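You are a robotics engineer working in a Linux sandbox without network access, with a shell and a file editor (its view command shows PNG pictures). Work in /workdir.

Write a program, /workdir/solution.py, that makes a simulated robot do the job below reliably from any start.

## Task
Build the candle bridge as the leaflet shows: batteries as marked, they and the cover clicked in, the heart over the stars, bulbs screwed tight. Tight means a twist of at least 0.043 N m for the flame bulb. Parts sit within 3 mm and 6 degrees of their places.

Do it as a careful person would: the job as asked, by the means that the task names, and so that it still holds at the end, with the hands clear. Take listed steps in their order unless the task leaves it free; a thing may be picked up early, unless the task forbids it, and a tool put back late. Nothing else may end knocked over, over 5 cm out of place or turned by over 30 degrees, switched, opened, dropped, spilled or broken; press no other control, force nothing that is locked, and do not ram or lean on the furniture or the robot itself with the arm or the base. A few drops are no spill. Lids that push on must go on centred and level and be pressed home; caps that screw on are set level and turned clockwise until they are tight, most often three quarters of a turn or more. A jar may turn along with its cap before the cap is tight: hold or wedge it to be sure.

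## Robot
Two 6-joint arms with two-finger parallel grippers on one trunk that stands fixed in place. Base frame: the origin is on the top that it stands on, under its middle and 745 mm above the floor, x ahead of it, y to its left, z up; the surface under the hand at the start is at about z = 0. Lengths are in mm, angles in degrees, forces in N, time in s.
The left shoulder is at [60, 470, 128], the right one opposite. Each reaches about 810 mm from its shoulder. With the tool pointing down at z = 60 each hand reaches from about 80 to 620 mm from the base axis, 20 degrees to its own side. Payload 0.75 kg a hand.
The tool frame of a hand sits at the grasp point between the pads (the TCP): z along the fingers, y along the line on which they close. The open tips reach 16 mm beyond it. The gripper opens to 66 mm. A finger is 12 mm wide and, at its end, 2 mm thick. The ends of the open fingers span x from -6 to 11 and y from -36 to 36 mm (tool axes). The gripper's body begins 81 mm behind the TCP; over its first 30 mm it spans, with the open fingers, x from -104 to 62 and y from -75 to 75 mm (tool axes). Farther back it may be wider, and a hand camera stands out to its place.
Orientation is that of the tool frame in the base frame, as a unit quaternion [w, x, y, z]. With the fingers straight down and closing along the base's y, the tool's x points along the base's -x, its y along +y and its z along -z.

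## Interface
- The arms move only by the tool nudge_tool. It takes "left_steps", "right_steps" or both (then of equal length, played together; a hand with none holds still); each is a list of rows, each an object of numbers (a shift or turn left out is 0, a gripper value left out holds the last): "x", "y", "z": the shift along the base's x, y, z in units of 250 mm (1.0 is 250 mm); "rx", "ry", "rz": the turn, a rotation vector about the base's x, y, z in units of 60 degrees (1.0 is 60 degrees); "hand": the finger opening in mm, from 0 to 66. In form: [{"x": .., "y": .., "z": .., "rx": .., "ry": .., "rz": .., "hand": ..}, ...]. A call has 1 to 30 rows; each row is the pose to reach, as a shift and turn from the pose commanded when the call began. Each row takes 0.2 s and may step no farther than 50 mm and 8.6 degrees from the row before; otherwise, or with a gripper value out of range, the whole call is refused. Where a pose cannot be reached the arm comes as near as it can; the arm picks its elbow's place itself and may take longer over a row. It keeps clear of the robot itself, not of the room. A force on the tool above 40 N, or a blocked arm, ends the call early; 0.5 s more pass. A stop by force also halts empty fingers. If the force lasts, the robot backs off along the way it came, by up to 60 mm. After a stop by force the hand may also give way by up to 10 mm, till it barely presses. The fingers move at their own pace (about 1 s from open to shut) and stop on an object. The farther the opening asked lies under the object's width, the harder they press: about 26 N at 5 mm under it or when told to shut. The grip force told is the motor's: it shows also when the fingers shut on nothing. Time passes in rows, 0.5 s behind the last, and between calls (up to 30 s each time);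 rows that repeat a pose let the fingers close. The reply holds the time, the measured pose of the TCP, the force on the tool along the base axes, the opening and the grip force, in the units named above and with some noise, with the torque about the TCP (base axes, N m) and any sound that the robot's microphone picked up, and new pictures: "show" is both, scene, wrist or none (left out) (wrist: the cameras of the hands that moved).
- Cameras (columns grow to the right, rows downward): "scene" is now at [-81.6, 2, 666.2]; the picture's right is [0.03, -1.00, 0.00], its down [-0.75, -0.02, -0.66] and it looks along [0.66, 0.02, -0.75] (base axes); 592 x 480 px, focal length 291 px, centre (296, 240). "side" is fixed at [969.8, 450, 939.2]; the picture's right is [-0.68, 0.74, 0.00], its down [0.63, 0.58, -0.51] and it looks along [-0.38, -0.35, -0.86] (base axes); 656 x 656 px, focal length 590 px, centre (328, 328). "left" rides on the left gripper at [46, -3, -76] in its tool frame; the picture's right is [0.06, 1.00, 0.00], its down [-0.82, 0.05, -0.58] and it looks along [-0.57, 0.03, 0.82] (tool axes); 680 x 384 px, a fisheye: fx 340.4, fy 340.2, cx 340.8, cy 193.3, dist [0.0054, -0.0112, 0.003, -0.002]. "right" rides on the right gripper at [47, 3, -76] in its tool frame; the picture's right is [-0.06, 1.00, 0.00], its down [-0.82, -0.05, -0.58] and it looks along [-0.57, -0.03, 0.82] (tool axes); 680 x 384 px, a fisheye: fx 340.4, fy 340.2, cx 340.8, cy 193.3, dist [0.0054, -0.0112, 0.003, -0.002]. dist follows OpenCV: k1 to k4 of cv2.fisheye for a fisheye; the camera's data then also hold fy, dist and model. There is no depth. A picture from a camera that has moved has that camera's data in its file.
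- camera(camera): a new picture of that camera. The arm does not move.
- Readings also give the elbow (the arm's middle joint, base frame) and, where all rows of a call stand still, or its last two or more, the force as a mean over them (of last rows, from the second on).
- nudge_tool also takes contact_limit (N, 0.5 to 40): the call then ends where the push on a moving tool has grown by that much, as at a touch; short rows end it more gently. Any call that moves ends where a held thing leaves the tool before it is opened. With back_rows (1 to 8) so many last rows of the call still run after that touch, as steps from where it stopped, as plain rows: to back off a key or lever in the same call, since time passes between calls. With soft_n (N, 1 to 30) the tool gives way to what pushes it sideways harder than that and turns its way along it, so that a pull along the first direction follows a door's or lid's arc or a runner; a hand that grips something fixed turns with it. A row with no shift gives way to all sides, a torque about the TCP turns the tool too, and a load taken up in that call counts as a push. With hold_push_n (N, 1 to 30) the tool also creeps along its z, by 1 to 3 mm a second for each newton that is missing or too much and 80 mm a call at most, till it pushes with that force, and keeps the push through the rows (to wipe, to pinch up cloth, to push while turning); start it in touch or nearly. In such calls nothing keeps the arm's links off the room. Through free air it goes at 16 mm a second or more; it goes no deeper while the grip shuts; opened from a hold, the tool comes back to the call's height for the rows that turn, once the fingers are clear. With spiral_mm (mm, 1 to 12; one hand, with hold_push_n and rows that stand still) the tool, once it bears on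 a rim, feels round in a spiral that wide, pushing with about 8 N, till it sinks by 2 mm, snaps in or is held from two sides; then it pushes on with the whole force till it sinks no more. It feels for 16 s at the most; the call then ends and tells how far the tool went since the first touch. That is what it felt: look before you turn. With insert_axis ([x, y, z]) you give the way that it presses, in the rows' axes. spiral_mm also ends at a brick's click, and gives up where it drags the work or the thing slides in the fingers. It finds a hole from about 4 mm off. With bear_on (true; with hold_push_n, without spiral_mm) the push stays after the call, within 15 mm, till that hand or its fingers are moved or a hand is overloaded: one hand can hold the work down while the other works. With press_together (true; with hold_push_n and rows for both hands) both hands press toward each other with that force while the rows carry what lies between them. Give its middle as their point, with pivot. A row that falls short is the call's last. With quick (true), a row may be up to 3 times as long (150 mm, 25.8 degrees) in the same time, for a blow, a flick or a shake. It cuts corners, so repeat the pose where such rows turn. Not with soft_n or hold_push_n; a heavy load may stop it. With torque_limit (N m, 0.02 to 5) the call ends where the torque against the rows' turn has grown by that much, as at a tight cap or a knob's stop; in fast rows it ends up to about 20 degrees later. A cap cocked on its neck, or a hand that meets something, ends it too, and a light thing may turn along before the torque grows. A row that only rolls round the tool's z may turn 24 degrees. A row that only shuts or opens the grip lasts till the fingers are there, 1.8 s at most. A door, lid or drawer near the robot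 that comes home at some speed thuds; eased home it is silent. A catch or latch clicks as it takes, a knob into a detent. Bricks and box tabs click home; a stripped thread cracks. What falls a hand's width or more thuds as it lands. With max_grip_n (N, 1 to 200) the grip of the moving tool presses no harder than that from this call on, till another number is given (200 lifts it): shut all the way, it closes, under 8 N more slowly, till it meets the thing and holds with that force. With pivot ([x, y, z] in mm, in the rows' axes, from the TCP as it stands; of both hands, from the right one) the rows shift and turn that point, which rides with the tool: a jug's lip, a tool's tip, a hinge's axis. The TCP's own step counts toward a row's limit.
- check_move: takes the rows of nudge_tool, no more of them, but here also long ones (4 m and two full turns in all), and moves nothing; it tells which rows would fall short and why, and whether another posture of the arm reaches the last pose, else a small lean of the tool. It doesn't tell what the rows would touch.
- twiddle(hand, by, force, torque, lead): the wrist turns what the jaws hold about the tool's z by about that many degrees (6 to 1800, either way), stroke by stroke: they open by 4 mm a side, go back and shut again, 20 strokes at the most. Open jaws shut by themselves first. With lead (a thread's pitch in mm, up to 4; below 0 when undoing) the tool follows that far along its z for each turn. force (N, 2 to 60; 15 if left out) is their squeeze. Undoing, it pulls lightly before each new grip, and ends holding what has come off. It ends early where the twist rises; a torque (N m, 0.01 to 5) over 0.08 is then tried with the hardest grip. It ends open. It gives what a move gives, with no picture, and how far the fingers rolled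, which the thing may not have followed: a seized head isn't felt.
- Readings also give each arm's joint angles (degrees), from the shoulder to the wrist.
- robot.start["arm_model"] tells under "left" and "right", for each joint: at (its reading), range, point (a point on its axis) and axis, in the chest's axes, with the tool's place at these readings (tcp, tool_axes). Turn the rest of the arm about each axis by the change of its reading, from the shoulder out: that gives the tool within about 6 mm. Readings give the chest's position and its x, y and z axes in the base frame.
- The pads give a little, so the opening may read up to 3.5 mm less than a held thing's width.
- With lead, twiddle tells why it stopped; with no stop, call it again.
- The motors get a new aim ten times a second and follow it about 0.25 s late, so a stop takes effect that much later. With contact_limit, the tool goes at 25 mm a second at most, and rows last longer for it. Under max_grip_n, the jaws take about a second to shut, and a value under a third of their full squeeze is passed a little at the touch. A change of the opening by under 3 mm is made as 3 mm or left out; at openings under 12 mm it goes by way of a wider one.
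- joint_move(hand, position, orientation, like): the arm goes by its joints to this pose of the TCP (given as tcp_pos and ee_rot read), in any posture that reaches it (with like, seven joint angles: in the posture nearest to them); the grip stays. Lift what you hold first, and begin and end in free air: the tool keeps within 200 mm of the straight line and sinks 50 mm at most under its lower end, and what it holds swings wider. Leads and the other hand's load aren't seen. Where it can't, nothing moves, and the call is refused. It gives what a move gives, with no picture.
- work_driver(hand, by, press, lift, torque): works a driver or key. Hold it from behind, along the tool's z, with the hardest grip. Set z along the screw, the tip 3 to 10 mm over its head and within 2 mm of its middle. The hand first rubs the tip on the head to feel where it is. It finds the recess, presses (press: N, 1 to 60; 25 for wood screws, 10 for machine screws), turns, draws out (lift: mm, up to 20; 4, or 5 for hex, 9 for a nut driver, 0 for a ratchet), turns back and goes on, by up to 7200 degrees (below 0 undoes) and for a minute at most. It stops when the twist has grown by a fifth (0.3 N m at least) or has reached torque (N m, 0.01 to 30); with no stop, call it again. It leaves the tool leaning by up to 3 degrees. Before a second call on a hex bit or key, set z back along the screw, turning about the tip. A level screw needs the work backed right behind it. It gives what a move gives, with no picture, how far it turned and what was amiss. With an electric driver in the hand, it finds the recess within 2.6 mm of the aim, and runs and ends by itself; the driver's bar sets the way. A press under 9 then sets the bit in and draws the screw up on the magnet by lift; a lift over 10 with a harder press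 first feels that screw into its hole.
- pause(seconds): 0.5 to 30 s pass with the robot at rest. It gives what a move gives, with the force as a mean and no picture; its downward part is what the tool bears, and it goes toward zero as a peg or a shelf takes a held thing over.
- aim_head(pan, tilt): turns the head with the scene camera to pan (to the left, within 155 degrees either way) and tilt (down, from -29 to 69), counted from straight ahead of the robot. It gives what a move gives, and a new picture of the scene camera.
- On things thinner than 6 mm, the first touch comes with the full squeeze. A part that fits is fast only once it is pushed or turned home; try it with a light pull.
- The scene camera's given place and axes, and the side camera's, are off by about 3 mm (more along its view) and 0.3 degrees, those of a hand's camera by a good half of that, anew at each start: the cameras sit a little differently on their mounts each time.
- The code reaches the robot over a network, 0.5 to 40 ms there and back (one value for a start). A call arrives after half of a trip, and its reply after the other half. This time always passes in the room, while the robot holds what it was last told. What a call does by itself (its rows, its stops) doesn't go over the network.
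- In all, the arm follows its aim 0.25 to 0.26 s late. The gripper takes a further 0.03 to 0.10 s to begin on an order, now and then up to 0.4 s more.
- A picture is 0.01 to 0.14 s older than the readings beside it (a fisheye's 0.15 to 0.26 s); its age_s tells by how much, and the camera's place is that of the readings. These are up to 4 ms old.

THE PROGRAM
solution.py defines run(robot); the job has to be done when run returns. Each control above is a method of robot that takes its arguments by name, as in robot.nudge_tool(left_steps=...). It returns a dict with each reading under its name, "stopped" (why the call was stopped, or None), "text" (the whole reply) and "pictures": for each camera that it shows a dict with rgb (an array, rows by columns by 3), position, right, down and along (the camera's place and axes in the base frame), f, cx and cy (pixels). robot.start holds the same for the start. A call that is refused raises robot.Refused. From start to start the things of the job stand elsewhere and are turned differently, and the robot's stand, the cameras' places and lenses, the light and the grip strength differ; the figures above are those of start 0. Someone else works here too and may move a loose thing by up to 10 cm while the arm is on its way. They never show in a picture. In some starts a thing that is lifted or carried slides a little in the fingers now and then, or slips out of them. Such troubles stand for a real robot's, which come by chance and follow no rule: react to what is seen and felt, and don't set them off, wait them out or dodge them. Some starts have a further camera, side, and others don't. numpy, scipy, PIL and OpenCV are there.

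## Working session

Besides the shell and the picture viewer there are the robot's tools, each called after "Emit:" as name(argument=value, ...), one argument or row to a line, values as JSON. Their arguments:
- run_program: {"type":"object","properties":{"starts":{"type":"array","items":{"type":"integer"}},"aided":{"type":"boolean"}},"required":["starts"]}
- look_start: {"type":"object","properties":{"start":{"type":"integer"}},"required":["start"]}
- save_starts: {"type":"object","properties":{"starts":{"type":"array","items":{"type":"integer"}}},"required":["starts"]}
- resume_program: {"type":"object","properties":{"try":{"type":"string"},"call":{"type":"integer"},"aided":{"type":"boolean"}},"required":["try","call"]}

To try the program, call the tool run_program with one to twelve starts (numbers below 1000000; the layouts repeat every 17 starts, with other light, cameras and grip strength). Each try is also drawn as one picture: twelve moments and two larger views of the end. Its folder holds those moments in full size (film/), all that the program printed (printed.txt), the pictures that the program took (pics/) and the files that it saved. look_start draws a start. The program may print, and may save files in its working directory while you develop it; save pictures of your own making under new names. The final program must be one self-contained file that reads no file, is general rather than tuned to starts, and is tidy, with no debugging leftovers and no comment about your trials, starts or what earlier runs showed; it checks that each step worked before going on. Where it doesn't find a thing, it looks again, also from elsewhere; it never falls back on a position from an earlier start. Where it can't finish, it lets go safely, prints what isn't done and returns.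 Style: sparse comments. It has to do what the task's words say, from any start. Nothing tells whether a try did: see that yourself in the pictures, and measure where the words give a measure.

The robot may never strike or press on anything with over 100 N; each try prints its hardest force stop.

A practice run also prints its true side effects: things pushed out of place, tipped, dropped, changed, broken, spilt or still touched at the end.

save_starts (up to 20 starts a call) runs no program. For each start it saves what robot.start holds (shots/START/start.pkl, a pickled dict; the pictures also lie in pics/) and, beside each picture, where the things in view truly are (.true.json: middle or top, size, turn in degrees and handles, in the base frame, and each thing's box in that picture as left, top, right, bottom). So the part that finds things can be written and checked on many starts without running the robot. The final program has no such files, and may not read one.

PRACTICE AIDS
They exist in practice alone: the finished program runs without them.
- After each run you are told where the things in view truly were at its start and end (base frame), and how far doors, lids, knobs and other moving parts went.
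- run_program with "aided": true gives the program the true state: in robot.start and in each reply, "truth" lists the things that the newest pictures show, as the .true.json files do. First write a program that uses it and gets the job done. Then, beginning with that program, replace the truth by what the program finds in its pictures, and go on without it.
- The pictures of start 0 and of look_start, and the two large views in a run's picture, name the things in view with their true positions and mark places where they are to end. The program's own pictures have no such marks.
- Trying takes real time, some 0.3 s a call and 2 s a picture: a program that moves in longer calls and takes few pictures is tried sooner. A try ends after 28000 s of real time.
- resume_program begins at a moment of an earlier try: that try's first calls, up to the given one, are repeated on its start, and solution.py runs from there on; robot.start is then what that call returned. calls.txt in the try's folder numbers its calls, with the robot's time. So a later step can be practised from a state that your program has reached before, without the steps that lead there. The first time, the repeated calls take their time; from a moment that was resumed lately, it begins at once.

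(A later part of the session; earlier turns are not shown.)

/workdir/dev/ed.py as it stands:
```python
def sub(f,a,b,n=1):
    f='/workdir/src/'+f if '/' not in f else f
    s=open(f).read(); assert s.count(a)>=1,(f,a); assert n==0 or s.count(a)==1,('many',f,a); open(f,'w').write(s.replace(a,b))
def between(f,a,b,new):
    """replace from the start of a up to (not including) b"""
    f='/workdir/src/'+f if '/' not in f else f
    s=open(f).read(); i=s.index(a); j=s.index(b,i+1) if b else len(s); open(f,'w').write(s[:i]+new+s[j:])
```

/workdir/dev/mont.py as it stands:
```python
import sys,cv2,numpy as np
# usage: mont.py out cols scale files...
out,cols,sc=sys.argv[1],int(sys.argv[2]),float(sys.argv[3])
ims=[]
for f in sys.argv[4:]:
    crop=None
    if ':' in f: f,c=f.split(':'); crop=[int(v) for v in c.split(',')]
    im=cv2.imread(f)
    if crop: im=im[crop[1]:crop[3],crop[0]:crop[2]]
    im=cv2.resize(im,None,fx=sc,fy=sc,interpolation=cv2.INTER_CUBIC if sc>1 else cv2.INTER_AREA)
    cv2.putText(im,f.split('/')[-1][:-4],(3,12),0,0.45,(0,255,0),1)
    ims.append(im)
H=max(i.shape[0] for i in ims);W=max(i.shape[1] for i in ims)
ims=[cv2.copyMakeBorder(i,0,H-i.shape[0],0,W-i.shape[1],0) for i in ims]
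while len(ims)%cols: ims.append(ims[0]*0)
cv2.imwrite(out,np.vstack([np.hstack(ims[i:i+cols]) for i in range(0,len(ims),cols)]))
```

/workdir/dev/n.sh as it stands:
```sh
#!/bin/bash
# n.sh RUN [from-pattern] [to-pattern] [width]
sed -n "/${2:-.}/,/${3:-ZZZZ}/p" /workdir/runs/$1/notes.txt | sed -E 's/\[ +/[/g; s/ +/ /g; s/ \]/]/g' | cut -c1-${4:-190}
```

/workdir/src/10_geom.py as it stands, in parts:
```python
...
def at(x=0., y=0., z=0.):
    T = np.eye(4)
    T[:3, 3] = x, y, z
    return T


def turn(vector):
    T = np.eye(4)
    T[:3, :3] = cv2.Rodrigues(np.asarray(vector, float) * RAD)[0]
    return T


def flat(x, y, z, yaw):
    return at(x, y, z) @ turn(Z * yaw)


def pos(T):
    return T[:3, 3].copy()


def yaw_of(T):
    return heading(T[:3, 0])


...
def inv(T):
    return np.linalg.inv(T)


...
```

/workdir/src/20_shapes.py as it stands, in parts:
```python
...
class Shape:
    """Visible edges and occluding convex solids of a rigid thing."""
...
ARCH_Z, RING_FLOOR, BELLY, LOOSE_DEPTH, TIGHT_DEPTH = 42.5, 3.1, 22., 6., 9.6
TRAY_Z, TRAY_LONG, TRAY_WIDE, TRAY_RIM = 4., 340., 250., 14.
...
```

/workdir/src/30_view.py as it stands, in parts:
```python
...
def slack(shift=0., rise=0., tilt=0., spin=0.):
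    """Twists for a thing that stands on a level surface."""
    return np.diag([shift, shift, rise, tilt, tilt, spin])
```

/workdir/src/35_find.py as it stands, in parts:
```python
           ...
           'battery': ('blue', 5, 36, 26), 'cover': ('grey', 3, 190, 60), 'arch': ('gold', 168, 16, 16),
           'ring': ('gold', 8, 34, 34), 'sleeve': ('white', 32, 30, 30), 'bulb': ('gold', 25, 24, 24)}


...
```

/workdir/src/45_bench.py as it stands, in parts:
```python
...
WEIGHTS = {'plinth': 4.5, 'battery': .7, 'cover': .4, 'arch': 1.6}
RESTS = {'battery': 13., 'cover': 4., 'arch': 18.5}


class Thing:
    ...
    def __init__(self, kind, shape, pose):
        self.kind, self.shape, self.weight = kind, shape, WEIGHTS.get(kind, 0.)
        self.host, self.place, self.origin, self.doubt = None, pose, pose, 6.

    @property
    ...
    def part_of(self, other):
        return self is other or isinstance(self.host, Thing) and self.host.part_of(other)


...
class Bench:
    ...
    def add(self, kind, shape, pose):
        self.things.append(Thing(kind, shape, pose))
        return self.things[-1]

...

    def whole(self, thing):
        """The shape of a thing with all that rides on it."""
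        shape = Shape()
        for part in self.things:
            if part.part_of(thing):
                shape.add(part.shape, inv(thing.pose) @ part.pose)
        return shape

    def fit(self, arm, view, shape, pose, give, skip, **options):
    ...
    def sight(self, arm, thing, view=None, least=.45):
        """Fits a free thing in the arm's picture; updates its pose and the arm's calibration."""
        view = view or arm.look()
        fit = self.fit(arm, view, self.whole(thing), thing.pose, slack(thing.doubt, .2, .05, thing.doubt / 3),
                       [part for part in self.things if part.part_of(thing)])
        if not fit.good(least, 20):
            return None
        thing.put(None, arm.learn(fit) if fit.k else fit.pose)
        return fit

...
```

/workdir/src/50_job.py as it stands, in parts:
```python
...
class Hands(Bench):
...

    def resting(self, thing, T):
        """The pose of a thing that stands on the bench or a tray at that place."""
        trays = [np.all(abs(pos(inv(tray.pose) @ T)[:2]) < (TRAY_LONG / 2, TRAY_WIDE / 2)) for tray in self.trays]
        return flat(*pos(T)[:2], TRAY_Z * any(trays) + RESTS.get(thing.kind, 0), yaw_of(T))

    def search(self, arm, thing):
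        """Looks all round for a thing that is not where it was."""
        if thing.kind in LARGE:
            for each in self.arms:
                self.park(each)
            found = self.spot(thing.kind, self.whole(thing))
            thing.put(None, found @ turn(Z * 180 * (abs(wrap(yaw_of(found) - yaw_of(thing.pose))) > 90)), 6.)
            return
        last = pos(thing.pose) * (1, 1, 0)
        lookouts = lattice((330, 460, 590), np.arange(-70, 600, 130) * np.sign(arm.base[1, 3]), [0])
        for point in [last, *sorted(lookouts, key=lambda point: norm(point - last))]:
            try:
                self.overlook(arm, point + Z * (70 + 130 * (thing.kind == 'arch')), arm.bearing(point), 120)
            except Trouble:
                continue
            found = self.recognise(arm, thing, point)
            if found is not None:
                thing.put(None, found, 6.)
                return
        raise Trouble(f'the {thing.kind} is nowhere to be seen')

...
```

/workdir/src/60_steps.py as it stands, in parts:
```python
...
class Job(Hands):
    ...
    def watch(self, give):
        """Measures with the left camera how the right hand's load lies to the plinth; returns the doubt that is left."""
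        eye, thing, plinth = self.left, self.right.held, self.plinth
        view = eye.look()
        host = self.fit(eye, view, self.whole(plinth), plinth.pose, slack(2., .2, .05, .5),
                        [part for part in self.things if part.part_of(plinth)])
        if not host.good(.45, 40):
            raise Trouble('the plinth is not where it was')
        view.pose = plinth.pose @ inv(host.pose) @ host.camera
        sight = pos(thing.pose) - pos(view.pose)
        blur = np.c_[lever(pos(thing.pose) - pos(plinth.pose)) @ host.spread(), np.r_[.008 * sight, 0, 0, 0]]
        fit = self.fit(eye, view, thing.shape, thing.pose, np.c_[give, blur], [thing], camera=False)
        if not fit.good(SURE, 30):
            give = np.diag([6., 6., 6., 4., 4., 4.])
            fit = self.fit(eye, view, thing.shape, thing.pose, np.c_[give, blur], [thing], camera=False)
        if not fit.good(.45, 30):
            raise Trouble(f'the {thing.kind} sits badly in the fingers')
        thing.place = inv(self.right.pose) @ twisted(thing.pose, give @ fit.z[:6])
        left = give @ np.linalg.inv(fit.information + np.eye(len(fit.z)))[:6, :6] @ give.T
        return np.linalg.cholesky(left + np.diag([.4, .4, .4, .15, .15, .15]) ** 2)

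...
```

```bash
cd /workdir && dev/n.sh 031_start35 "STEP sleeve 4" "CHECKPOINT sleeve 4" 170 | tail -48; dev/n.sh 031_start36 "STEP cover" "fit 45" 170; grep -B3 -A6 "TROUBLE seen" runs/031_start35/notes.txt runs/031_start50/notes.txt | cut -c1-200
```

```text
545 fit 148 fit<find_post<dress 66/73 sc 0.49 moved [-0.3 0.2 0. 0. -0. -0.]
546 glide<go<dress miss [1. 0.1 0.2] l [333. 106.2 243.8] F [11. -14.6 6.9] tq 0.06 open 20.6 held [332.1 108.7 187.8] 
553 settle True [0.1 -0.3 0.6 -0.2 -0. 0.2] l [332.1 105.8 243.2] F [-0.8 1.1 -2.6] tq 0.04 open 20.6 held [331.2 108.1 187.2] 
554 glide<dress<drive miss [0. -0.2 0.2] l [332. 105.8 230.8] F [10.6 -14. 6.] tq 0.02 open 20.6 held [331. 108.2 174.8] 
554 choose dress<drive 62
555 glide<dress<drive miss [-0.1 0.1 2.5] l [331.9 106.2 178.1] F [8.2 -10.5 3.5] tq 0.04 open 20.6 held [331.1 108.4 122.1] 
557 fingers 28.8 l [331.6 105.9 178.2] F [-2.5 2.8 -1.8] tq -0.01 open 28.5 
559 glide<withdraw<dress miss [-0.2 -0.2 0.] l [331.6 105.7 202.2] F [-4.2 5. -5.9] tq -0.01 open 28.5 
560 glide<withdraw<dress miss [0.5 0.3 1.6] l [332.1 106. 227.8] F [-8.4 11.3 -6.5] tq -0.01 open 28.5 
561 travel<face<review miss [0.9 1.2 -0.2] l [437.8 159.9 176.7] F [19.6 -11.4 4.5] tq -0.01 open 28.5 
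562 fingers 66.0 l [437.9 159.6 176.3] F [4.5 -2.6 1.9] tq 0.04 open 65.5 
563 fit 149 fit<sight<need 626/860 sc 0.58 moved [-0.4 0.1 0. 0. -0. -0.1] cam [0.2 0.1 -1.1 -0.1 0.2 0.]
563 fit 150 fit<offset<review 65/98 sc 0.57 moved [-0.3 -0.1 4.4 0.4 -0.8 -0.]
563 OFFSET sleeve [-0.3 -0.1 4.4 0.4 -0.8 -0.]
563 choose tamp<dress 0
564 travel<tamp<dress miss [0.2 -0.2 0.3] l [331.8 105.8 231.1] F [10.6 -13.3 6.3] tq -0.03 open 65.5 
565 fingers 16 l [331.4 105.8 231.4] F [8.3 -10.7 4.1] tq -0.03 open 14.8 
566 glide<go<tamp miss [0.4 0.2 0.1] l [332.1 106.2 214.9] F [10.1 -13.6 5.2] tq 0.04 open 14.8 
567 settle True [0. -0.3 -1.9 -0.1 0.1 0.] l [331.7 105.6 210.9] F [7. -10.1 4.9] tq 0.02 open 14.8 
568 glide<tamp<dress miss [-1. 0.1 -0.3] l [330.7 106. 200.5] F [10.2 -13. 4.5] tq -0.00 open 14.8 
569 bear 4 l [330.8 106.8 199.2] F [2.2 -3.2 -0.1] tq 0.02 open 14.8 
570 bear 8 l [330.4 107.2 198.] F [3.7 -4.7 4.2] tq -0.01 open 14.8 
572 glide<go<tamp miss [0.3 0.7 1.] l [332. 106.6 231.8] F [-8.7 11.2 -6.7] tq 0.02 open 14.8 
572 TROUBLE dress<drive<<module> the sleeve stood proud
573 fingers 26.8 l [331.9 106.5 231.9] F [-1.6 2. -1.6] tq 0.07 open 26.8 
575 fingers 49.8 r [305.9 -508.5 301.] F [3. 0.1 3.2] tq -0.05 open 49.8 
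577 travel<face<review miss [1. 1.1 -0.7] l [437.7 159.7 176.2] F [19.8 -11.8 4.9] tq -0.08 open 26.8 
578 fingers 66.0 l [437.5 159.4 176.5] F [0.8 -0.3 0.7] tq 0.04 open 65.8 
579 fit 151 fit<sight<need 615/858 sc 0.57 moved [0.2 0.1 0. 0. -0. -0.] cam [0.1 0. -0.6 -0. 0.1 -0.]
579 fit 152 fit<offset<review 61/98 sc 0.51 moved [-0.5 -0.1 4.3 0.7 -1.4 -0.]
579 OFFSET sleeve [-0.5 -0.1 4.3 0.7 -1.4 -0.]
579 choose tamp<dress 0
580 travel<tamp<dress miss [0.6 -0.2 0.4] l [332.3 105.7 231.1] F [9.8 -12.9 4.6] tq -0.07 open 65.8 
581 fingers 16 l [332. 106.4 232.1] F [7.2 -9.3 2.8] tq 0.02 open 16.2 
582 glide<go<tamp miss [-0.1 0.1 0.1] l [331.6 106.1 214.8] F [10.2 -13.9 5.] tq -0.04 open 16.2 
584 settle True [0.6 -0.1 -0.5 0. -0.2 0.] l [332.4 105.8 212.2] F [5.4 -6.7 1.3] tq -0.01 open 16.2 
585 glide<tamp<dress miss [-0.3 0.1 -0.3] l [331.4 106.1 200.4] F [10.2 -13.7 4.5] tq 0.00 open 16.2 
586 bear 4 l [331.5 106.8 199.6] F [6.5 -8.6 4.] tq -0.03 open 16.2 
587 bear 8 l [331.3 107.5 197.7] F [2.8 -3.6 1.9] tq 0.03 open 16.2 
589 glide<go<tamp miss [-1. 0.4 0.1] l [330.7 106.3 230.8] F [-7.4 9.9 -6.2] tq 0.07 open 16.2 
589 TROUBLE dress<drive<<module> the sleeve stood proud
590 fingers 26.8 l [330.6 106.1 230.9] F [-1.1 1.2 -1.2] tq -0.00 open 27.1 
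593 travel<face<review miss [1.3 1.3 -0.6] l [438.2 159.9 176.4] F [19.4 -11.6 4.3] tq -0.05 open 27.1 
594 fingers 66.0 l [438. 159.6 176.6] F [0.7 -0.4 0.5] tq 0.02 open 66.0 
595 fit 153 fit<sight<need 627/869 sc 0.56 moved [-0.2 -0. 0. 0. -0. -0.] cam [0. 0. -0.4 -0.1 0. 0.]
595 fit 154 fit<offset<review 52/61 sc 0.51 moved [-0.2 -0. 0.2 0.8 -1.1 -0.]
595 OFFSET sleeve [-0.2 -0. 0.2 0.8 -1.1 -0.]
CHECKPOINT sleeve 4 call 595 t 1057.3 cpu 87
STEP cover
143 choose overlook<locate [179.8 0. 40.]
145 travel<overlook<locate miss [-1.3 -0.8 -1.9] r [466.4 -263. 149.6] F [7. 4.1 -2.1] tq -0.03 open 28.4 
146 fingers 66.0 r [466.4 -263.1 150.2] F [12.1 6.5 0.6] tq -0.06 open 65.5 
147 fit 37 fit<sight<locate 101/124 sc 0.56 moved [3.3 3.2 -0. -0. 0. -0.] cam [-0.3 -0.3 0.1 0.1 -0. 0.]
147 choose posture<fit_cover {'spin': 0, 'tilt': 10}
147 choose fit_cover<drive -9
148 travel<grasp<fit_cover miss [-1.2 2.4 0.1] r [477.9 -250.1 59.8] F [1. 0.1 3.8] tq 0.03 open 65.5 
149 fit 38 fit<sight<need 56/145 sc 0.53 moved [0.5 0.2 0. -0. -0. -0.2] cam [0. -0.1 -0.7 0.1 0.1 0.1]
149 TROUBLE need<grasp<fit_cover<drive the cover is not where it was
152 glide<withdraw<recover miss [0.5 0.2 -0.8] r [478.2 -250. 82.7] F [2.7 1.3 -5.7] tq -0.02 open 65.5 
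152 choose overlook<locate [179.8 12. 0.]
153 travel<overlook<locate miss [-0.1 -0.6 -1.1] r [489. -259.7 109.] F [2.4 1.2 2.8] tq -0.03 open 65.5 
154 fit 39 fit<sight<locate 51/135 sc 0.54 moved [10. -0.2 0. -0. -0. -0.4] cam [-0.3 -0. -0.2 0. 0. 0.]
154 choose overlook<search [27. 0. 0.]
157 travel<overlook<search miss [0.5 0.3 -1.5] r [476.2 -257.6 205.5] F [13. 6.1 3.] tq 0.04 open 65.5 
158 fit 40 recognise<search<locate 132/170 sc 0.53 moved [-2.9 -1.3 -0.1 0. 0. 0.2] cam [-0.1 0.1 0.5 -0. -0.1 -0.]
158 fit 41 recognise<search<locate 80/143 sc 0.57 moved [19.8 -1.2 0. 0. -0. -0.1] cam [-0.3 -0. -0. 0. 0.1 0.]
158 fit 42 recognise<search<locate 132/171 sc 0.54 moved [-60.6 -1.2 -0.1 -0. 0. 0.1] cam [1.1 0.2 0.2 -0. -0.3 -0.]
158 fit 43 recognise<search<locate 45/88 sc 0.51 moved [16.2 0.1 -0. -0. 0. -0.9] cam [-0.3 -0. 0.2 0. 0.1 0.]
158 fit 44 recognise<search<locate 47/177 sc 0.51 moved [-16.7 -0.4 0. 0. 0. 1.2] cam [0.3 0. -0.2 -0. -0.1 -0.]
158 choose overlook<locate [179.8 0. 0.]
161 travel<overlook<locate miss [0.8 -1.6 1.4] r [532.8 -261.9 112.8] F [0.2 0.2 3.7] tq -0.03 open 65.5 
162 fit 45 fit<sight<need 99/130 sc 0.58 moved [-0.9 1.6 0. -0. 0. -0.4] cam [-0. -0.1 -0.2 0. -0.1 0.]
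runs/031_start35/notes.txt-1246 roll -310.0 twist -0.017 [319.8  -4.2 205.6] 28.1 
runs/031_start35/notes.txt-1247    fit 257 fit<sight<seen 332/489 sc 0.54 moved [-0.3  0.2 -0.  -0.  -0.   0.2] cam [ 0.4 -0.2  0.2  0.1  0.3 -0. ]
runs/031_start35/notes.txt-1247    fit 258 seen<screw<drive 35/72 sc 0.42 moved [-0.3 -0.3 -1.4  0.4  0.6 -0. ]
runs/031_start35/notes.txt:1247 TROUBLE seen<screw<drive<<module> the bulb is not in its socket
runs/031_start35/notes.txt-1249 fingers 34.1 r [320.3  -4.4 206.4] F [ 0.8  1.2 -0.7] tq 0.03 open 34.0   
runs/031_start35/notes.txt-1251 glide<withdraw<recover miss [ 0.3 -0.2  0.6] r [319.9  -5.6 231.2] F [ -8.5 -17.4  -8.7] tq 0.06 open 34.0   
runs/031_start35/notes.txt-1252 glide<withdraw<recover miss [-0.9  0.1  0.7] r [311.9 -18.3 255.9] F [ 2.6  5.2 -2.8] tq 0.01 open 34.0   
runs/031_start35/notes.txt-1252 choose overlook<screw [60.6 16.   0. ]
runs/031_start35/notes.txt-1255 travel<overlook<screw miss [ 0.7 -0.5 -1.3] r [318.4 -12.6 262.3] F [ 8.4 16.4  6.8] tq -0.01 open 34.0   
runs/031_start35/notes.txt-1256 fingers 66.0 r [318.2 -12.8 262.3] F [ 8.4 16.8  7.4] tq -0.05 open 66.0   
--
runs/031_start50/notes.txt-1103 roll -330.0 twist 0.016 [318.7  -1.6 207. ] 28.1 
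runs/031_start50/notes.txt-1104    fit 250 fit<sight<seen 455/667 sc 0.50 moved [ 0.3 -0.3 -0.   0.   0.   0.1] cam [-0.2  0.2  0.2 -0.1 -0.1 -0. ]
runs/031_start50/notes.txt-1104    fit 251 seen<screw<drive 28/71 sc 0.62 moved [-0.1 -1.  -0.4  0.6  0.   0. ]
runs/031_start50/notes.txt:1104 TROUBLE seen<screw<drive<<module> the bulb is not in its socket
runs/031_start50/notes.txt-1105 fingers 34.1 l [318.4  -1.7 207.3] F [-1.5  2.6 -2.4] tq -0.01 open 33.9   
runs/031_start50/notes.txt-1107 glide<withdraw<recover miss [0.2 0.1 0.6] l [315.4   4.3 233.5] F [-6.2 11.5 -5.7] tq -0.01 open 33.9   
runs/031_start50/notes.txt-1108 glide<withdraw<recover miss [-0.2 -0.3  3. ] l [308.1  16.8 260.4] F [  7.5 -14.5   4.3] tq 0.01 open 33.9   
runs/031_start50/notes.txt-1109 fingers 34.1 r [ 306.2 -508.6  301.3] F [-3.   0.6 -3.1] tq 0.04 open 33.9   
runs/031_start50/notes.txt-1110 choose overlook<screw [-61.1  16.    0. ]
runs/031_start50/notes.txt-1113 travel<overlook<screw miss [ 1.   0.1 -1. ] l [316.8   7.4 263. ] F [  8.7 -17.1   7.8] tq 0.02 open 33.9   
```

```bash
cd /workdir && python3 dev/mont.py tmp/a.png 3 0.5 runs/031_start35/fit150.jpg runs/031_start35/fit152.jpg runs/031_start35/fit154.jpg runs/031_start36/fit037.jpg runs/031_start36/fit038.jpg runs/031_start36/fit042.jpg runs/031_start35/fit258.jpg runs/031_start50/fit251.jpg runs/031_start39/fit298.jpg
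```

```text
(no output)
```

View /workdir/tmp/a.png

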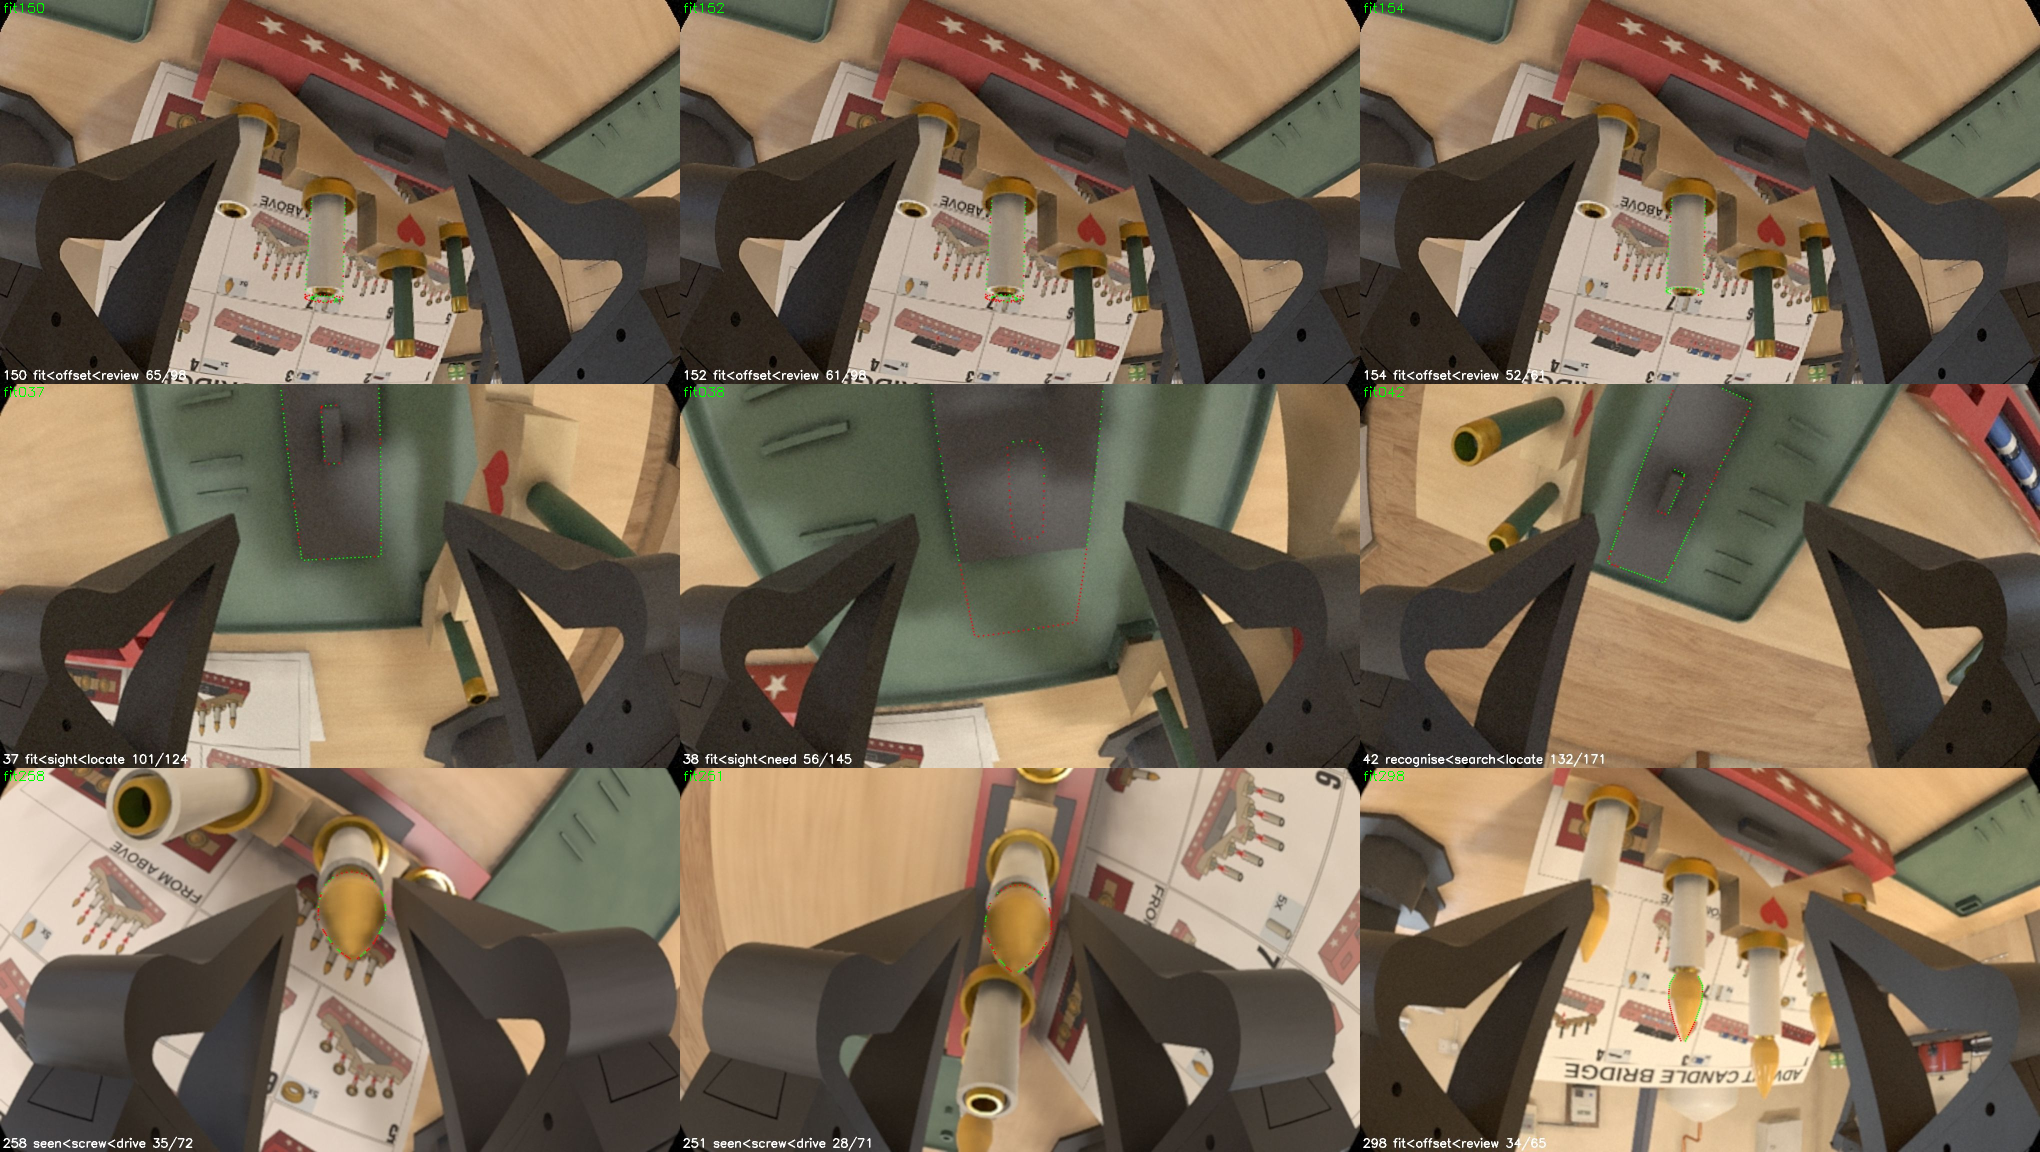

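```bash
cd /workdir && grep -n "fit<sight<locate\|fit<sight<need" runs/031_start37/notes.txt | sed -n '75,84p' | cut -c1-80; dev/n.sh 031_start37 "STEP bulb 5" "CHECKPOINT bulb 5" 150 | head -14; dev/n.sh 031_start37 "STEP sleeve 5" "CHECKPOINT sleeve 5" 150 | head -8; cat dev/mock.py | head -120
```

```text
775:787    fit 188 fit<sight<need 83/145 sc 0.51 moved [-0.5 -0.4 -0.   0.  -0. 
788:809    fit 190 fit<sight<need 718/1033 sc 0.57 moved [ 2.3  1.1  0.  -0.   0
891:936    fit 204 fit<sight<locate 34/34 sc 0.14 moved [-1.   2.5  0.   0.   0.
895:938    fit 205 fit<sight<need 70/70 sc 0.15 moved [-0.1  0.2 -0.   0.  -0.  
911:948    fit 210 fit<sight<need 247/307 sc 0.42 moved [-0.  0. -0.  0.  0.  0.
924:970    fit 212 fit<sight<need 682/945 sc 0.59 moved [ 0.   1.5  0.   0.  -0.
1025:1090    fit 226 fit<sight<locate 34/34 sc 0.16 moved [-1.2  2.9  0.   0.   
1029:1092    fit 227 fit<sight<need 77/77 sc 0.21 moved [ 0.1  0.1  0.  -0.   0.
1045:1107    fit 232 fit<sight<need 194/281 sc 0.48 moved [ 0.2 -0.2  0.   0.  -
1058:1128    fit 234 fit<sight<need 796/1106 sc 0.60 moved [ 1.1  0.9  0.  -0.  
STEP bulb 5
597 choose overlook<locate [0 0 0]
598 travel<overlook<locate miss [-0.8 0.4 2.2] l [353.6 469.4 143.2] F [10. -0.9 2.1] tq 0.03 open 65.8 
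599 fit 160 fit<sight<locate 36/36 sc 0.22 moved [-0.5 2. 0. 0. 0. -0.] cam [-0.1 -0.1 -0.6 -0. -0. 0.]
599 choose dress<drive [-70 0]
599 choose dress<drive 0
600 travel<grasp<dress miss [-0.9 -1. 2.4] l [350.5 470. 73.4] F [1.2 -0.4 4.7] tq 0.09 open 65.8 
601 fit 161 fit<sight<need 71/71 sc 0.21 moved [-0. 0.1 0. 0. -0. -0.] cam [0.1 0.1 -0.2 -0.1 0.1 0.]
602 fingers 34 l [350.5 470.3 71.6] F [-0.6 -0.3 2.4] tq 0.03 open 33.8 
605 settle True [0.4 0.1 0.6 0. -0. -0.] l [351.8 471.3 71.6] F [8. 0.4 -2.1] tq -0.01 open 33.8 
606 glide<go<grasp miss [1.2 0.6 1.1] l [352.6 471.8 41.1] F [1.5 0.1 5.] tq 0.08 open 33.8 
612 settle False [0.2 -0.5 0.4 -0.2 -0.1 -0.] l [351.6 470.7 36.4] F [2.9 -0.7 -2.4] tq 0.06 open 33.8 
613 fingers 0 l [352.1 470.8 36.6] F [1.7 -0.6 -1.5] tq 0.04 open 18.0 
614 glide<go<dress miss [1.8 0.8 2.3] l [353.8 471.6 68.9] F [0.4 -0.7 -7.] tq -0.01 open 18.0 held [353.3 471.5 36.3] 
STEP sleeve 5
415 choose overlook<locate [0 0 0]
417 travel<overlook<locate miss [0.1 -0.8 1.4] l [356. 393.2 157.4] F [9.6 -3.5 1.6] tq 0.02 open 66.0 
418 fit 108 fit<sight<locate 97/102 sc 0.33 moved [-0.4 1.2 0. 0. -0. -0.] cam [-0.1 0.1 -0.8 -0.1 0. 0.]
418 choose dress<drive [-70 0]
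418 choose dress<drive 0
419 travel<grasp<dress miss [1.9 -1.6 2.5] l [357.5 393.7 98.6] F [0.8 -1. 4.9] tq 0.04 open 66.0 
420 fit 109 fit<sight<need 94/104 sc 0.43 moved [0.3 -0. -0. 0. -0. -0.] cam [0.1 0. 0.1 -0. 0.1 0.]
"""Kinematic dry run: perfect arms, fits that return their prior.  mock.py layouts [-v] [-p dx]"""
import sys; sys.path.insert(0,'/workdir/dev')
import tools; from tools import *
G=vars(tools); np.set_printoptions(precision=0)
L=pickle.load(open('/workdir/tmp/layouts.pkl','rb')); START=pickle.load(open('/workdir/shots/0/start.pkl','rb'))
V='-v' in sys.argv; DX=float(sys.argv[sys.argv.index('-p')+1]) if '-p' in sys.argv else 0
SEED=int(sys.argv[sys.argv.index('-s')+1]) if '-s' in sys.argv else 0
def who(k=2,n=2):
    f=sys._getframe(k); o=[]
    while f and len(o)<n:
        if f.f_code.co_name not in('<lambda>','fit','<listcomp>','<genexpr>'): o.append(f.f_code.co_name)
        f=f.f_back
    return '<'.join(o)
class Robot:
    start=START
    class Refused(Exception): pass
    def camera(s,camera): return {'pictures':START['pictures']}
    def aim_head(s,**k): return {'pictures':START['pictures']}
S={}
def note(*a): S['notes'].append(' '.join(map(str,a)))
def finit(s,view,shape,pose,slack,camera=True,search=True):
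    s.view,s.shape,s.prior,s.slack=view,shape,pose,slack; s.doubt=view.doubt if camera else np.zeros((6,0)); s.k=s.doubt.shape[1]
    s.basis=np.c_[-lever(pos(pose)-pos(view.pose))@s.doubt,slack]; s.z=np.zeros(s.basis.shape[1]); s.information=np.eye(len(s.z))
    s.seen=len(s._edges(s.z)[0]); s.matched=int(.8*s.seen); s.share=.8; s.camera,s.pose=view.pose,pose
    w=who(2,2)
    if V or s.seen<25: note('seen',w,s.seen)
Fit.__init__=finit
G['contrast']=lambda v,m,T,a,b:(note('hidden',who()) if min(v.clear(carry(inv(v.pose)@T,p)).mean() for p in(a,b))<.9 else None,1.)[1]
def put(a,T): a.q=a.joints_for(T); a.command=T
def follow(a,poses):
    job=S['job']; S['rows']+=len(poses)+5
    if not all(a.reaches(T,-5) for T in poses): note('UNREACH',who(2,3),max(a.stretch(T) for T in poses).__round__(),a.joints_for(poses[-1]))
    w=who(2,3)
    if w.startswith('travel'):
        c=job.clearance(a,poses)
        if V or c.min()<3 or 'face' in w and c[-1]<25: note('clear',w,'%.0f end %.0f'%(c.min(),c[-1]),*(['stretch %.0f'%a.stretch(poses[-1]),a.joints_for(poses[-1])] if V else []))
    put(a,poses[-1]); return True
def fingers(a,o,**k):
    if o==0:
        f=sys._getframe(1).f_locals; o=f.get('width',19.4)-1
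    a.opening=o
def bear(a,T,force,rows=3):
    if force>=8: a.snapped=True
    return True
def roll(a,x):
    a.q=a.q+np.r_[0,0,0,0,0,x]; S['rows']+=5+abs(x)/8
    if abs(a.q[5])>174: note('ROLL LIMIT',a.q[5].round())
    if a.opening<21: S['turn']+=x
Arm.follow=follow; Arm.settle=lambda a,T,*x,**k:put(a,T); Arm.fingers=fingers; Arm.bear=bear; Arm.roll=roll; Arm.rest=lambda a:None
Arm.find_fingertips=lambda a:None; Arm.twist=property(lambda a:.14 if S['turn']>1080 else .035)
def spot(j,kind,shape,view=None):
    old=[t for t in j.things if t.kind==kind]
    return old[0].pose if old else shifted(S['L'][{'plinth':'P','left tray':'L','right tray':'R','leaflet':'F'}[kind]],(DX*(kind=='plinth'),0,0))
Hands.spot=spot
_choose=Bench.choose
def choose(j,arm,*a,**k):
    r=_choose(j,arm,*a,**k); w=who(2,1)
    if w not in('overlook','peer'): note(w[:6],list(r.keywords.values()) if isinstance(r,partial) else r)
    return r
Bench.choose=choose
_stroke=Job.stroke
def stroke(j,arm,length,free):
    if free>=THREAD-181: note(arm.side,'stroke',round(length),'tilt',round(180-lean_of(arm.pose)))
    return _stroke(j,arm,length,free)
Job.stroke=stroke
for n in map(int,sys.argv[1].split(',')):
    rng=np.random.default_rng(n+100*SEED); S.update(L=L[n],rows=0,notes=[],turn=0); job=S['job']=Job(Robot()); print('=== layout',n); t0=time.time(); line_=''
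    for a in job.arms: a.errors[:6]=rng.normal(size=6)*[1,.6,.8,2,1.5,1.5]; a.covariance*=.01
    for name,step in job.steps():
        S['notes']=[]; S['turn']=0
        ok=job.attempt(name,step,2)
        if V: print(name,':','\n    '.join(S['notes']))
        elif S['notes']: line_+=' | '+name.replace('tightening bulb','screw').replace('battery','cell')+': '+'; '.join(S['notes']).replace('dress ','')
        if not ok: line_+=' FAILED '+name; break
    job.finish(); print(line_,'| %.0f s, cpu %.0f'%(S['rows']*.2,time.time()-t0))
```

```bash
cd /workdir && python3 dev/mont.py tmp/a.png 2 0.7 runs/031_start37/fit160.jpg runs/031_start37/fit161.jpg runs/031_start37/fit108.jpg runs/031_start37/fit204.jpg; ls runs/031_start37 | grep -v "^fit" | head -50; ls runs/031_start37/film
```

```text
arch.ckpt
battery_1.ckpt
battery_2.ckpt
battery_3.ckpt
bulb_1.ckpt
bulb_2.ckpt
bulb_3.ckpt
bulb_4.ckpt
bulb_5.ckpt
calls.txt
cover.ckpt
film
film.png
last_look.ckpt
log.pkl
making_room.ckpt
markings.ckpt
notes.txt
pics
plinth.ckpt
printed.txt
ring_1.ckpt
ring_2.ckpt
ring_3.ckpt
ring_4.ckpt
ring_5.ckpt
sleeve_1.ckpt
sleeve_2.ckpt
sleeve_3.ckpt
sleeve_4.ckpt
sleeve_5.ckpt
solution.py
survey.ckpt
tightening_bulb_1.ckpt
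tightening_bulb_2.ckpt
tightening_bulb_3.ckpt
tightening_bulb_4.ckpt
tightening_bulb_5.ckpt
00_0s.png
01_48s.png
02_128s.png
03_200s.png
04_404s.png
05_624s.png
06_863s.png
07_1067s.png
08_1460s.png
09_1797s.png
10_2327s.png
11_2467s.png
```

View /workdir/tmp/a.png

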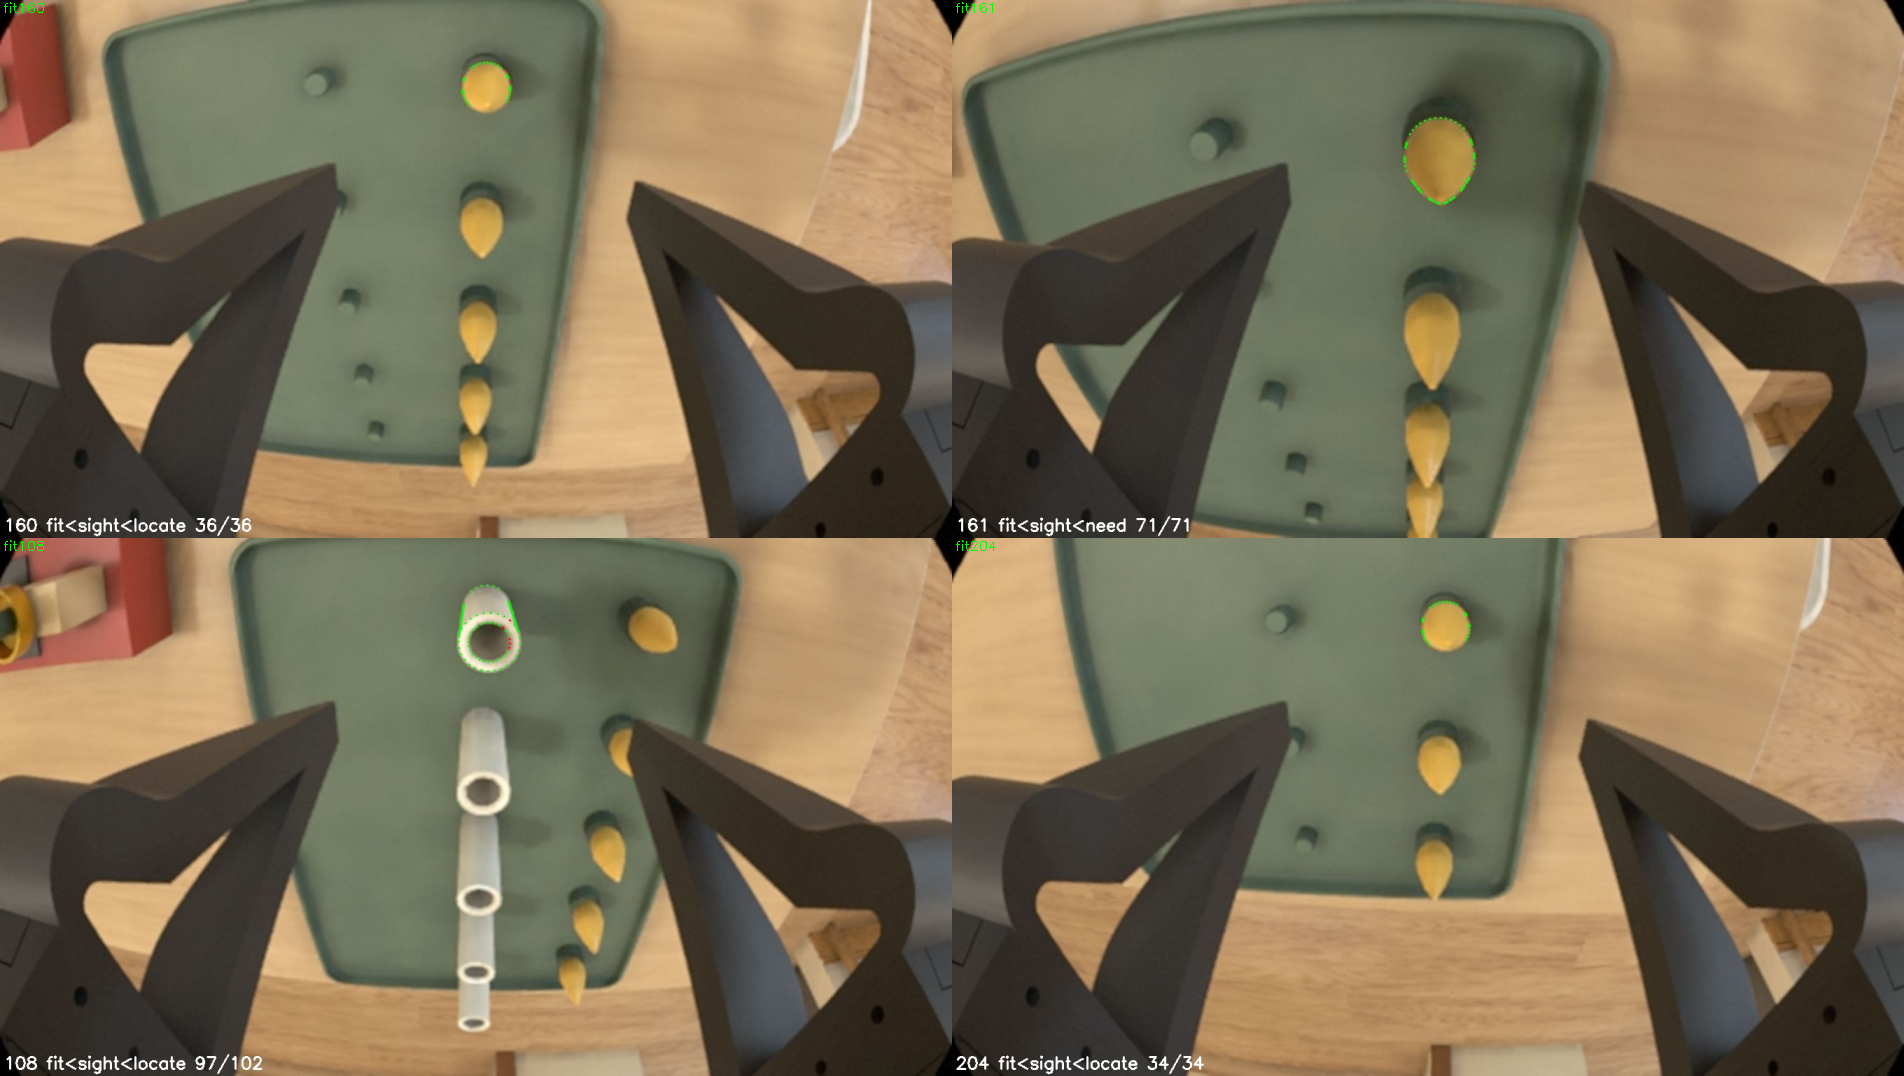

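```bash
cd /workdir && cat dev/ed.py
python3 - <<'E'
import sys; sys.path.insert(0,'dev')
from ed import *
sub('src/35_find.py', """           'ring': ('gold', 8, 34, 34), 'sleeve': ('white', 32, 30, 30), 'bulb': ('gold', 25, 24, 24)}
""", """           'ring': ('gold', 8, 34, 34), 'sleeve': ('white', 32, 30, 30), 'bulb': ('gold', 25, 24, 24),
           'fallen sleeve': ('white', 13, 65, 22), 'fallen bulb': ('gold', 12, 36, 19)}
# The pose of each small thing over the ground under its patch.
RESTS = {'battery': at(z=13), 'cover': at(z=4), 'arch': at(z=18.5), 'ring': at(), 'sleeve': at(), 'bulb': at(),
         'fallen sleeve': at(-32.5, 0, 10.9) @ turn(Y * 90), 'fallen bulb': at(-BELLY, 0, 9.7) @ turn(Y * 90)}
""")
sub('src/45_bench.py', """RESTS = {'battery': 13., 'cover': 4., 'arch': 18.5}
""", "")
sub('src/45_bench.py', """        self.host, self.place, self.origin, self.doubt = None, pose, pose, 6.
""", """        self.host, self.place, self.origin, self.doubt, self.askew = None, pose, pose, 6., False
""")
sub('src/45_bench.py', """        fit = self.fit(arm, view, self.whole(thing), thing.pose, slack(thing.doubt, .2, .05, thing.doubt / 3),
                       [part for part in self.things if part.part_of(thing)])
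""", """        give = slack(thing.doubt, 7, 6, 6) if thing.askew else slack(thing.doubt, .2, .05, thing.doubt / 3)
        fit = self.fit(arm, view, self.whole(thing), thing.pose, give, self.parts_of(thing))
""")
sub('src/45_bench.py', """    def whole(self, thing):
        \"\"\"The shape of a thing with all that rides on it.\"\"\"
        shape = Shape()
        for part in self.things:
            if part.part_of(thing):
                shape.add(part.shape, inv(thing.pose) @ part.pose)
        return shape
""", """    def parts_of(self, thing):
        return [part for part in self.things if part.part_of(thing)]

    def whole(self, thing):
        \"\"\"The shape of a thing with all that rides on it.\"\"\"
        shape = Shape()
        for part in self.parts_of(thing):
            shape.add(part.shape, inv(thing.pose) @ part.pose)
        return shape
""")
sub('src/60_steps.py', """        host = self.fit(eye, view, self.whole(plinth), plinth.pose, slack(2., .2, .05, .5),
                        [part for part in self.things if part.part_of(plinth)])
""", """        host = self.fit(eye, view, self.whole(plinth), plinth.pose, slack(2., .2, .05, .5), self.parts_of(plinth))
""")
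between('src/50_job.py', "    def resting(self, thing, T):", "    def search(self, arm, thing):", """    def resting(self, way, T):
        \"\"\"The pose of a thing that rests in that way on the bench or on a tray.\"\"\"
        trays = [np.all(abs(pos(inv(tray.pose) @ T)[:2]) < (TRAY_LONG / 2, TRAY_WIDE / 2)) for tray in self.trays]
        return flat(*pos(T)[:2], TRAY_Z * any(trays), yaw_of(T)) @ RESTS[way]

""")
E
sed -n '/def resting/,/def grasp/p' src/50_job.py
```

```text
def sub(f,a,b,n=1):
    f='/workdir/src/'+f if '/' not in f else f
    s=open(f).read(); assert s.count(a)>=1,(f,a); assert n==0 or s.count(a)==1,('many',f,a); open(f,'w').write(s.replace(a,b))
def between(f,a,b,new):
    """replace from the start of a up to (not including) b"""
    f='/workdir/src/'+f if '/' not in f else f
    s=open(f).read(); i=s.index(a); j=s.index(b,i+1) if b else len(s); open(f,'w').write(s[:i]+new+s[j:])
    def resting(self, way, T):
        """The pose of a thing that rests in that way on the bench or on a tray."""
        trays = [np.all(abs(pos(inv(tray.pose) @ T)[:2]) < (TRAY_LONG / 2, TRAY_WIDE / 2)) for tray in self.trays]
        return flat(*pos(T)[:2], TRAY_Z * any(trays), yaw_of(T)) @ RESTS[way]

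    def search(self, arm, thing):
        """Looks all round for a thing that is not where it was."""
        if thing.kind in LARGE:
            for each in self.arms:
                self.park(each)
            found = self.spot(thing.kind, self.whole(thing))
            thing.put(None, found @ turn(Z * 180 * (abs(wrap(yaw_of(found) - yaw_of(thing.pose))) > 90)), 6.)
            return
        last = pos(thing.pose) * (1, 1, 0)
        lookouts = lattice((330, 460, 590), np.arange(-70, 600, 130) * np.sign(arm.base[1, 3]), [0])
        for point in [last, *sorted(lookouts, key=lambda point: norm(point - last))]:
            try:
                self.overlook(arm, point + Z * (70 + 130 * (thing.kind == 'arch')), arm.bearing(point), 120)
            except Trouble:
                continue
            found = self.recognise(arm, thing, point)
            if found is not None:
                thing.put(None, found, 6.)
                return
        raise Trouble(f'the {thing.kind} is nowhere to be seen')

    def recognise(self, arm, thing, point):
        """The pose of a small thing, if the arm's picture shows it somewhere round a point."""
        view = arm.look()
        view.blocker.add(self.obstacles(arm, [thing], point[None], 400), inv(view.pose), edges=False)
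        yaws = yaw_of(thing.pose) + np.arange(-90, 90, 10 if thing.kind in ('battery', 'cover') else 90)[1:]
        twins = [pos(other.pose) for other in self.things if other.kind == thing.kind and other is not thing]
        fits = []
        for T, cover in scan(view, thing.kind, yaws, point[0] + (-200, 200), point[1] + (-240, 240), 5):
            for way in (0, 180) if thing.kind == 'battery' else (0,):
                if cover > .12:
                    fits.append(Fit(view, thing.shape, self.resting(thing, T @ turn(Z * way)), slack(10, .5, .1, 10)))
        fits = [fit for fit in fits if fit.good(SURE) and all(norm(pos(fit.pose) - twin) > 15 for twin in twins)]
        return max(fits, key=lambda fit: fit.share).pose if fits else None

    def grasp(self, arm, thing, hold, opening, width, away, squeeze=200, lean=0.):
```

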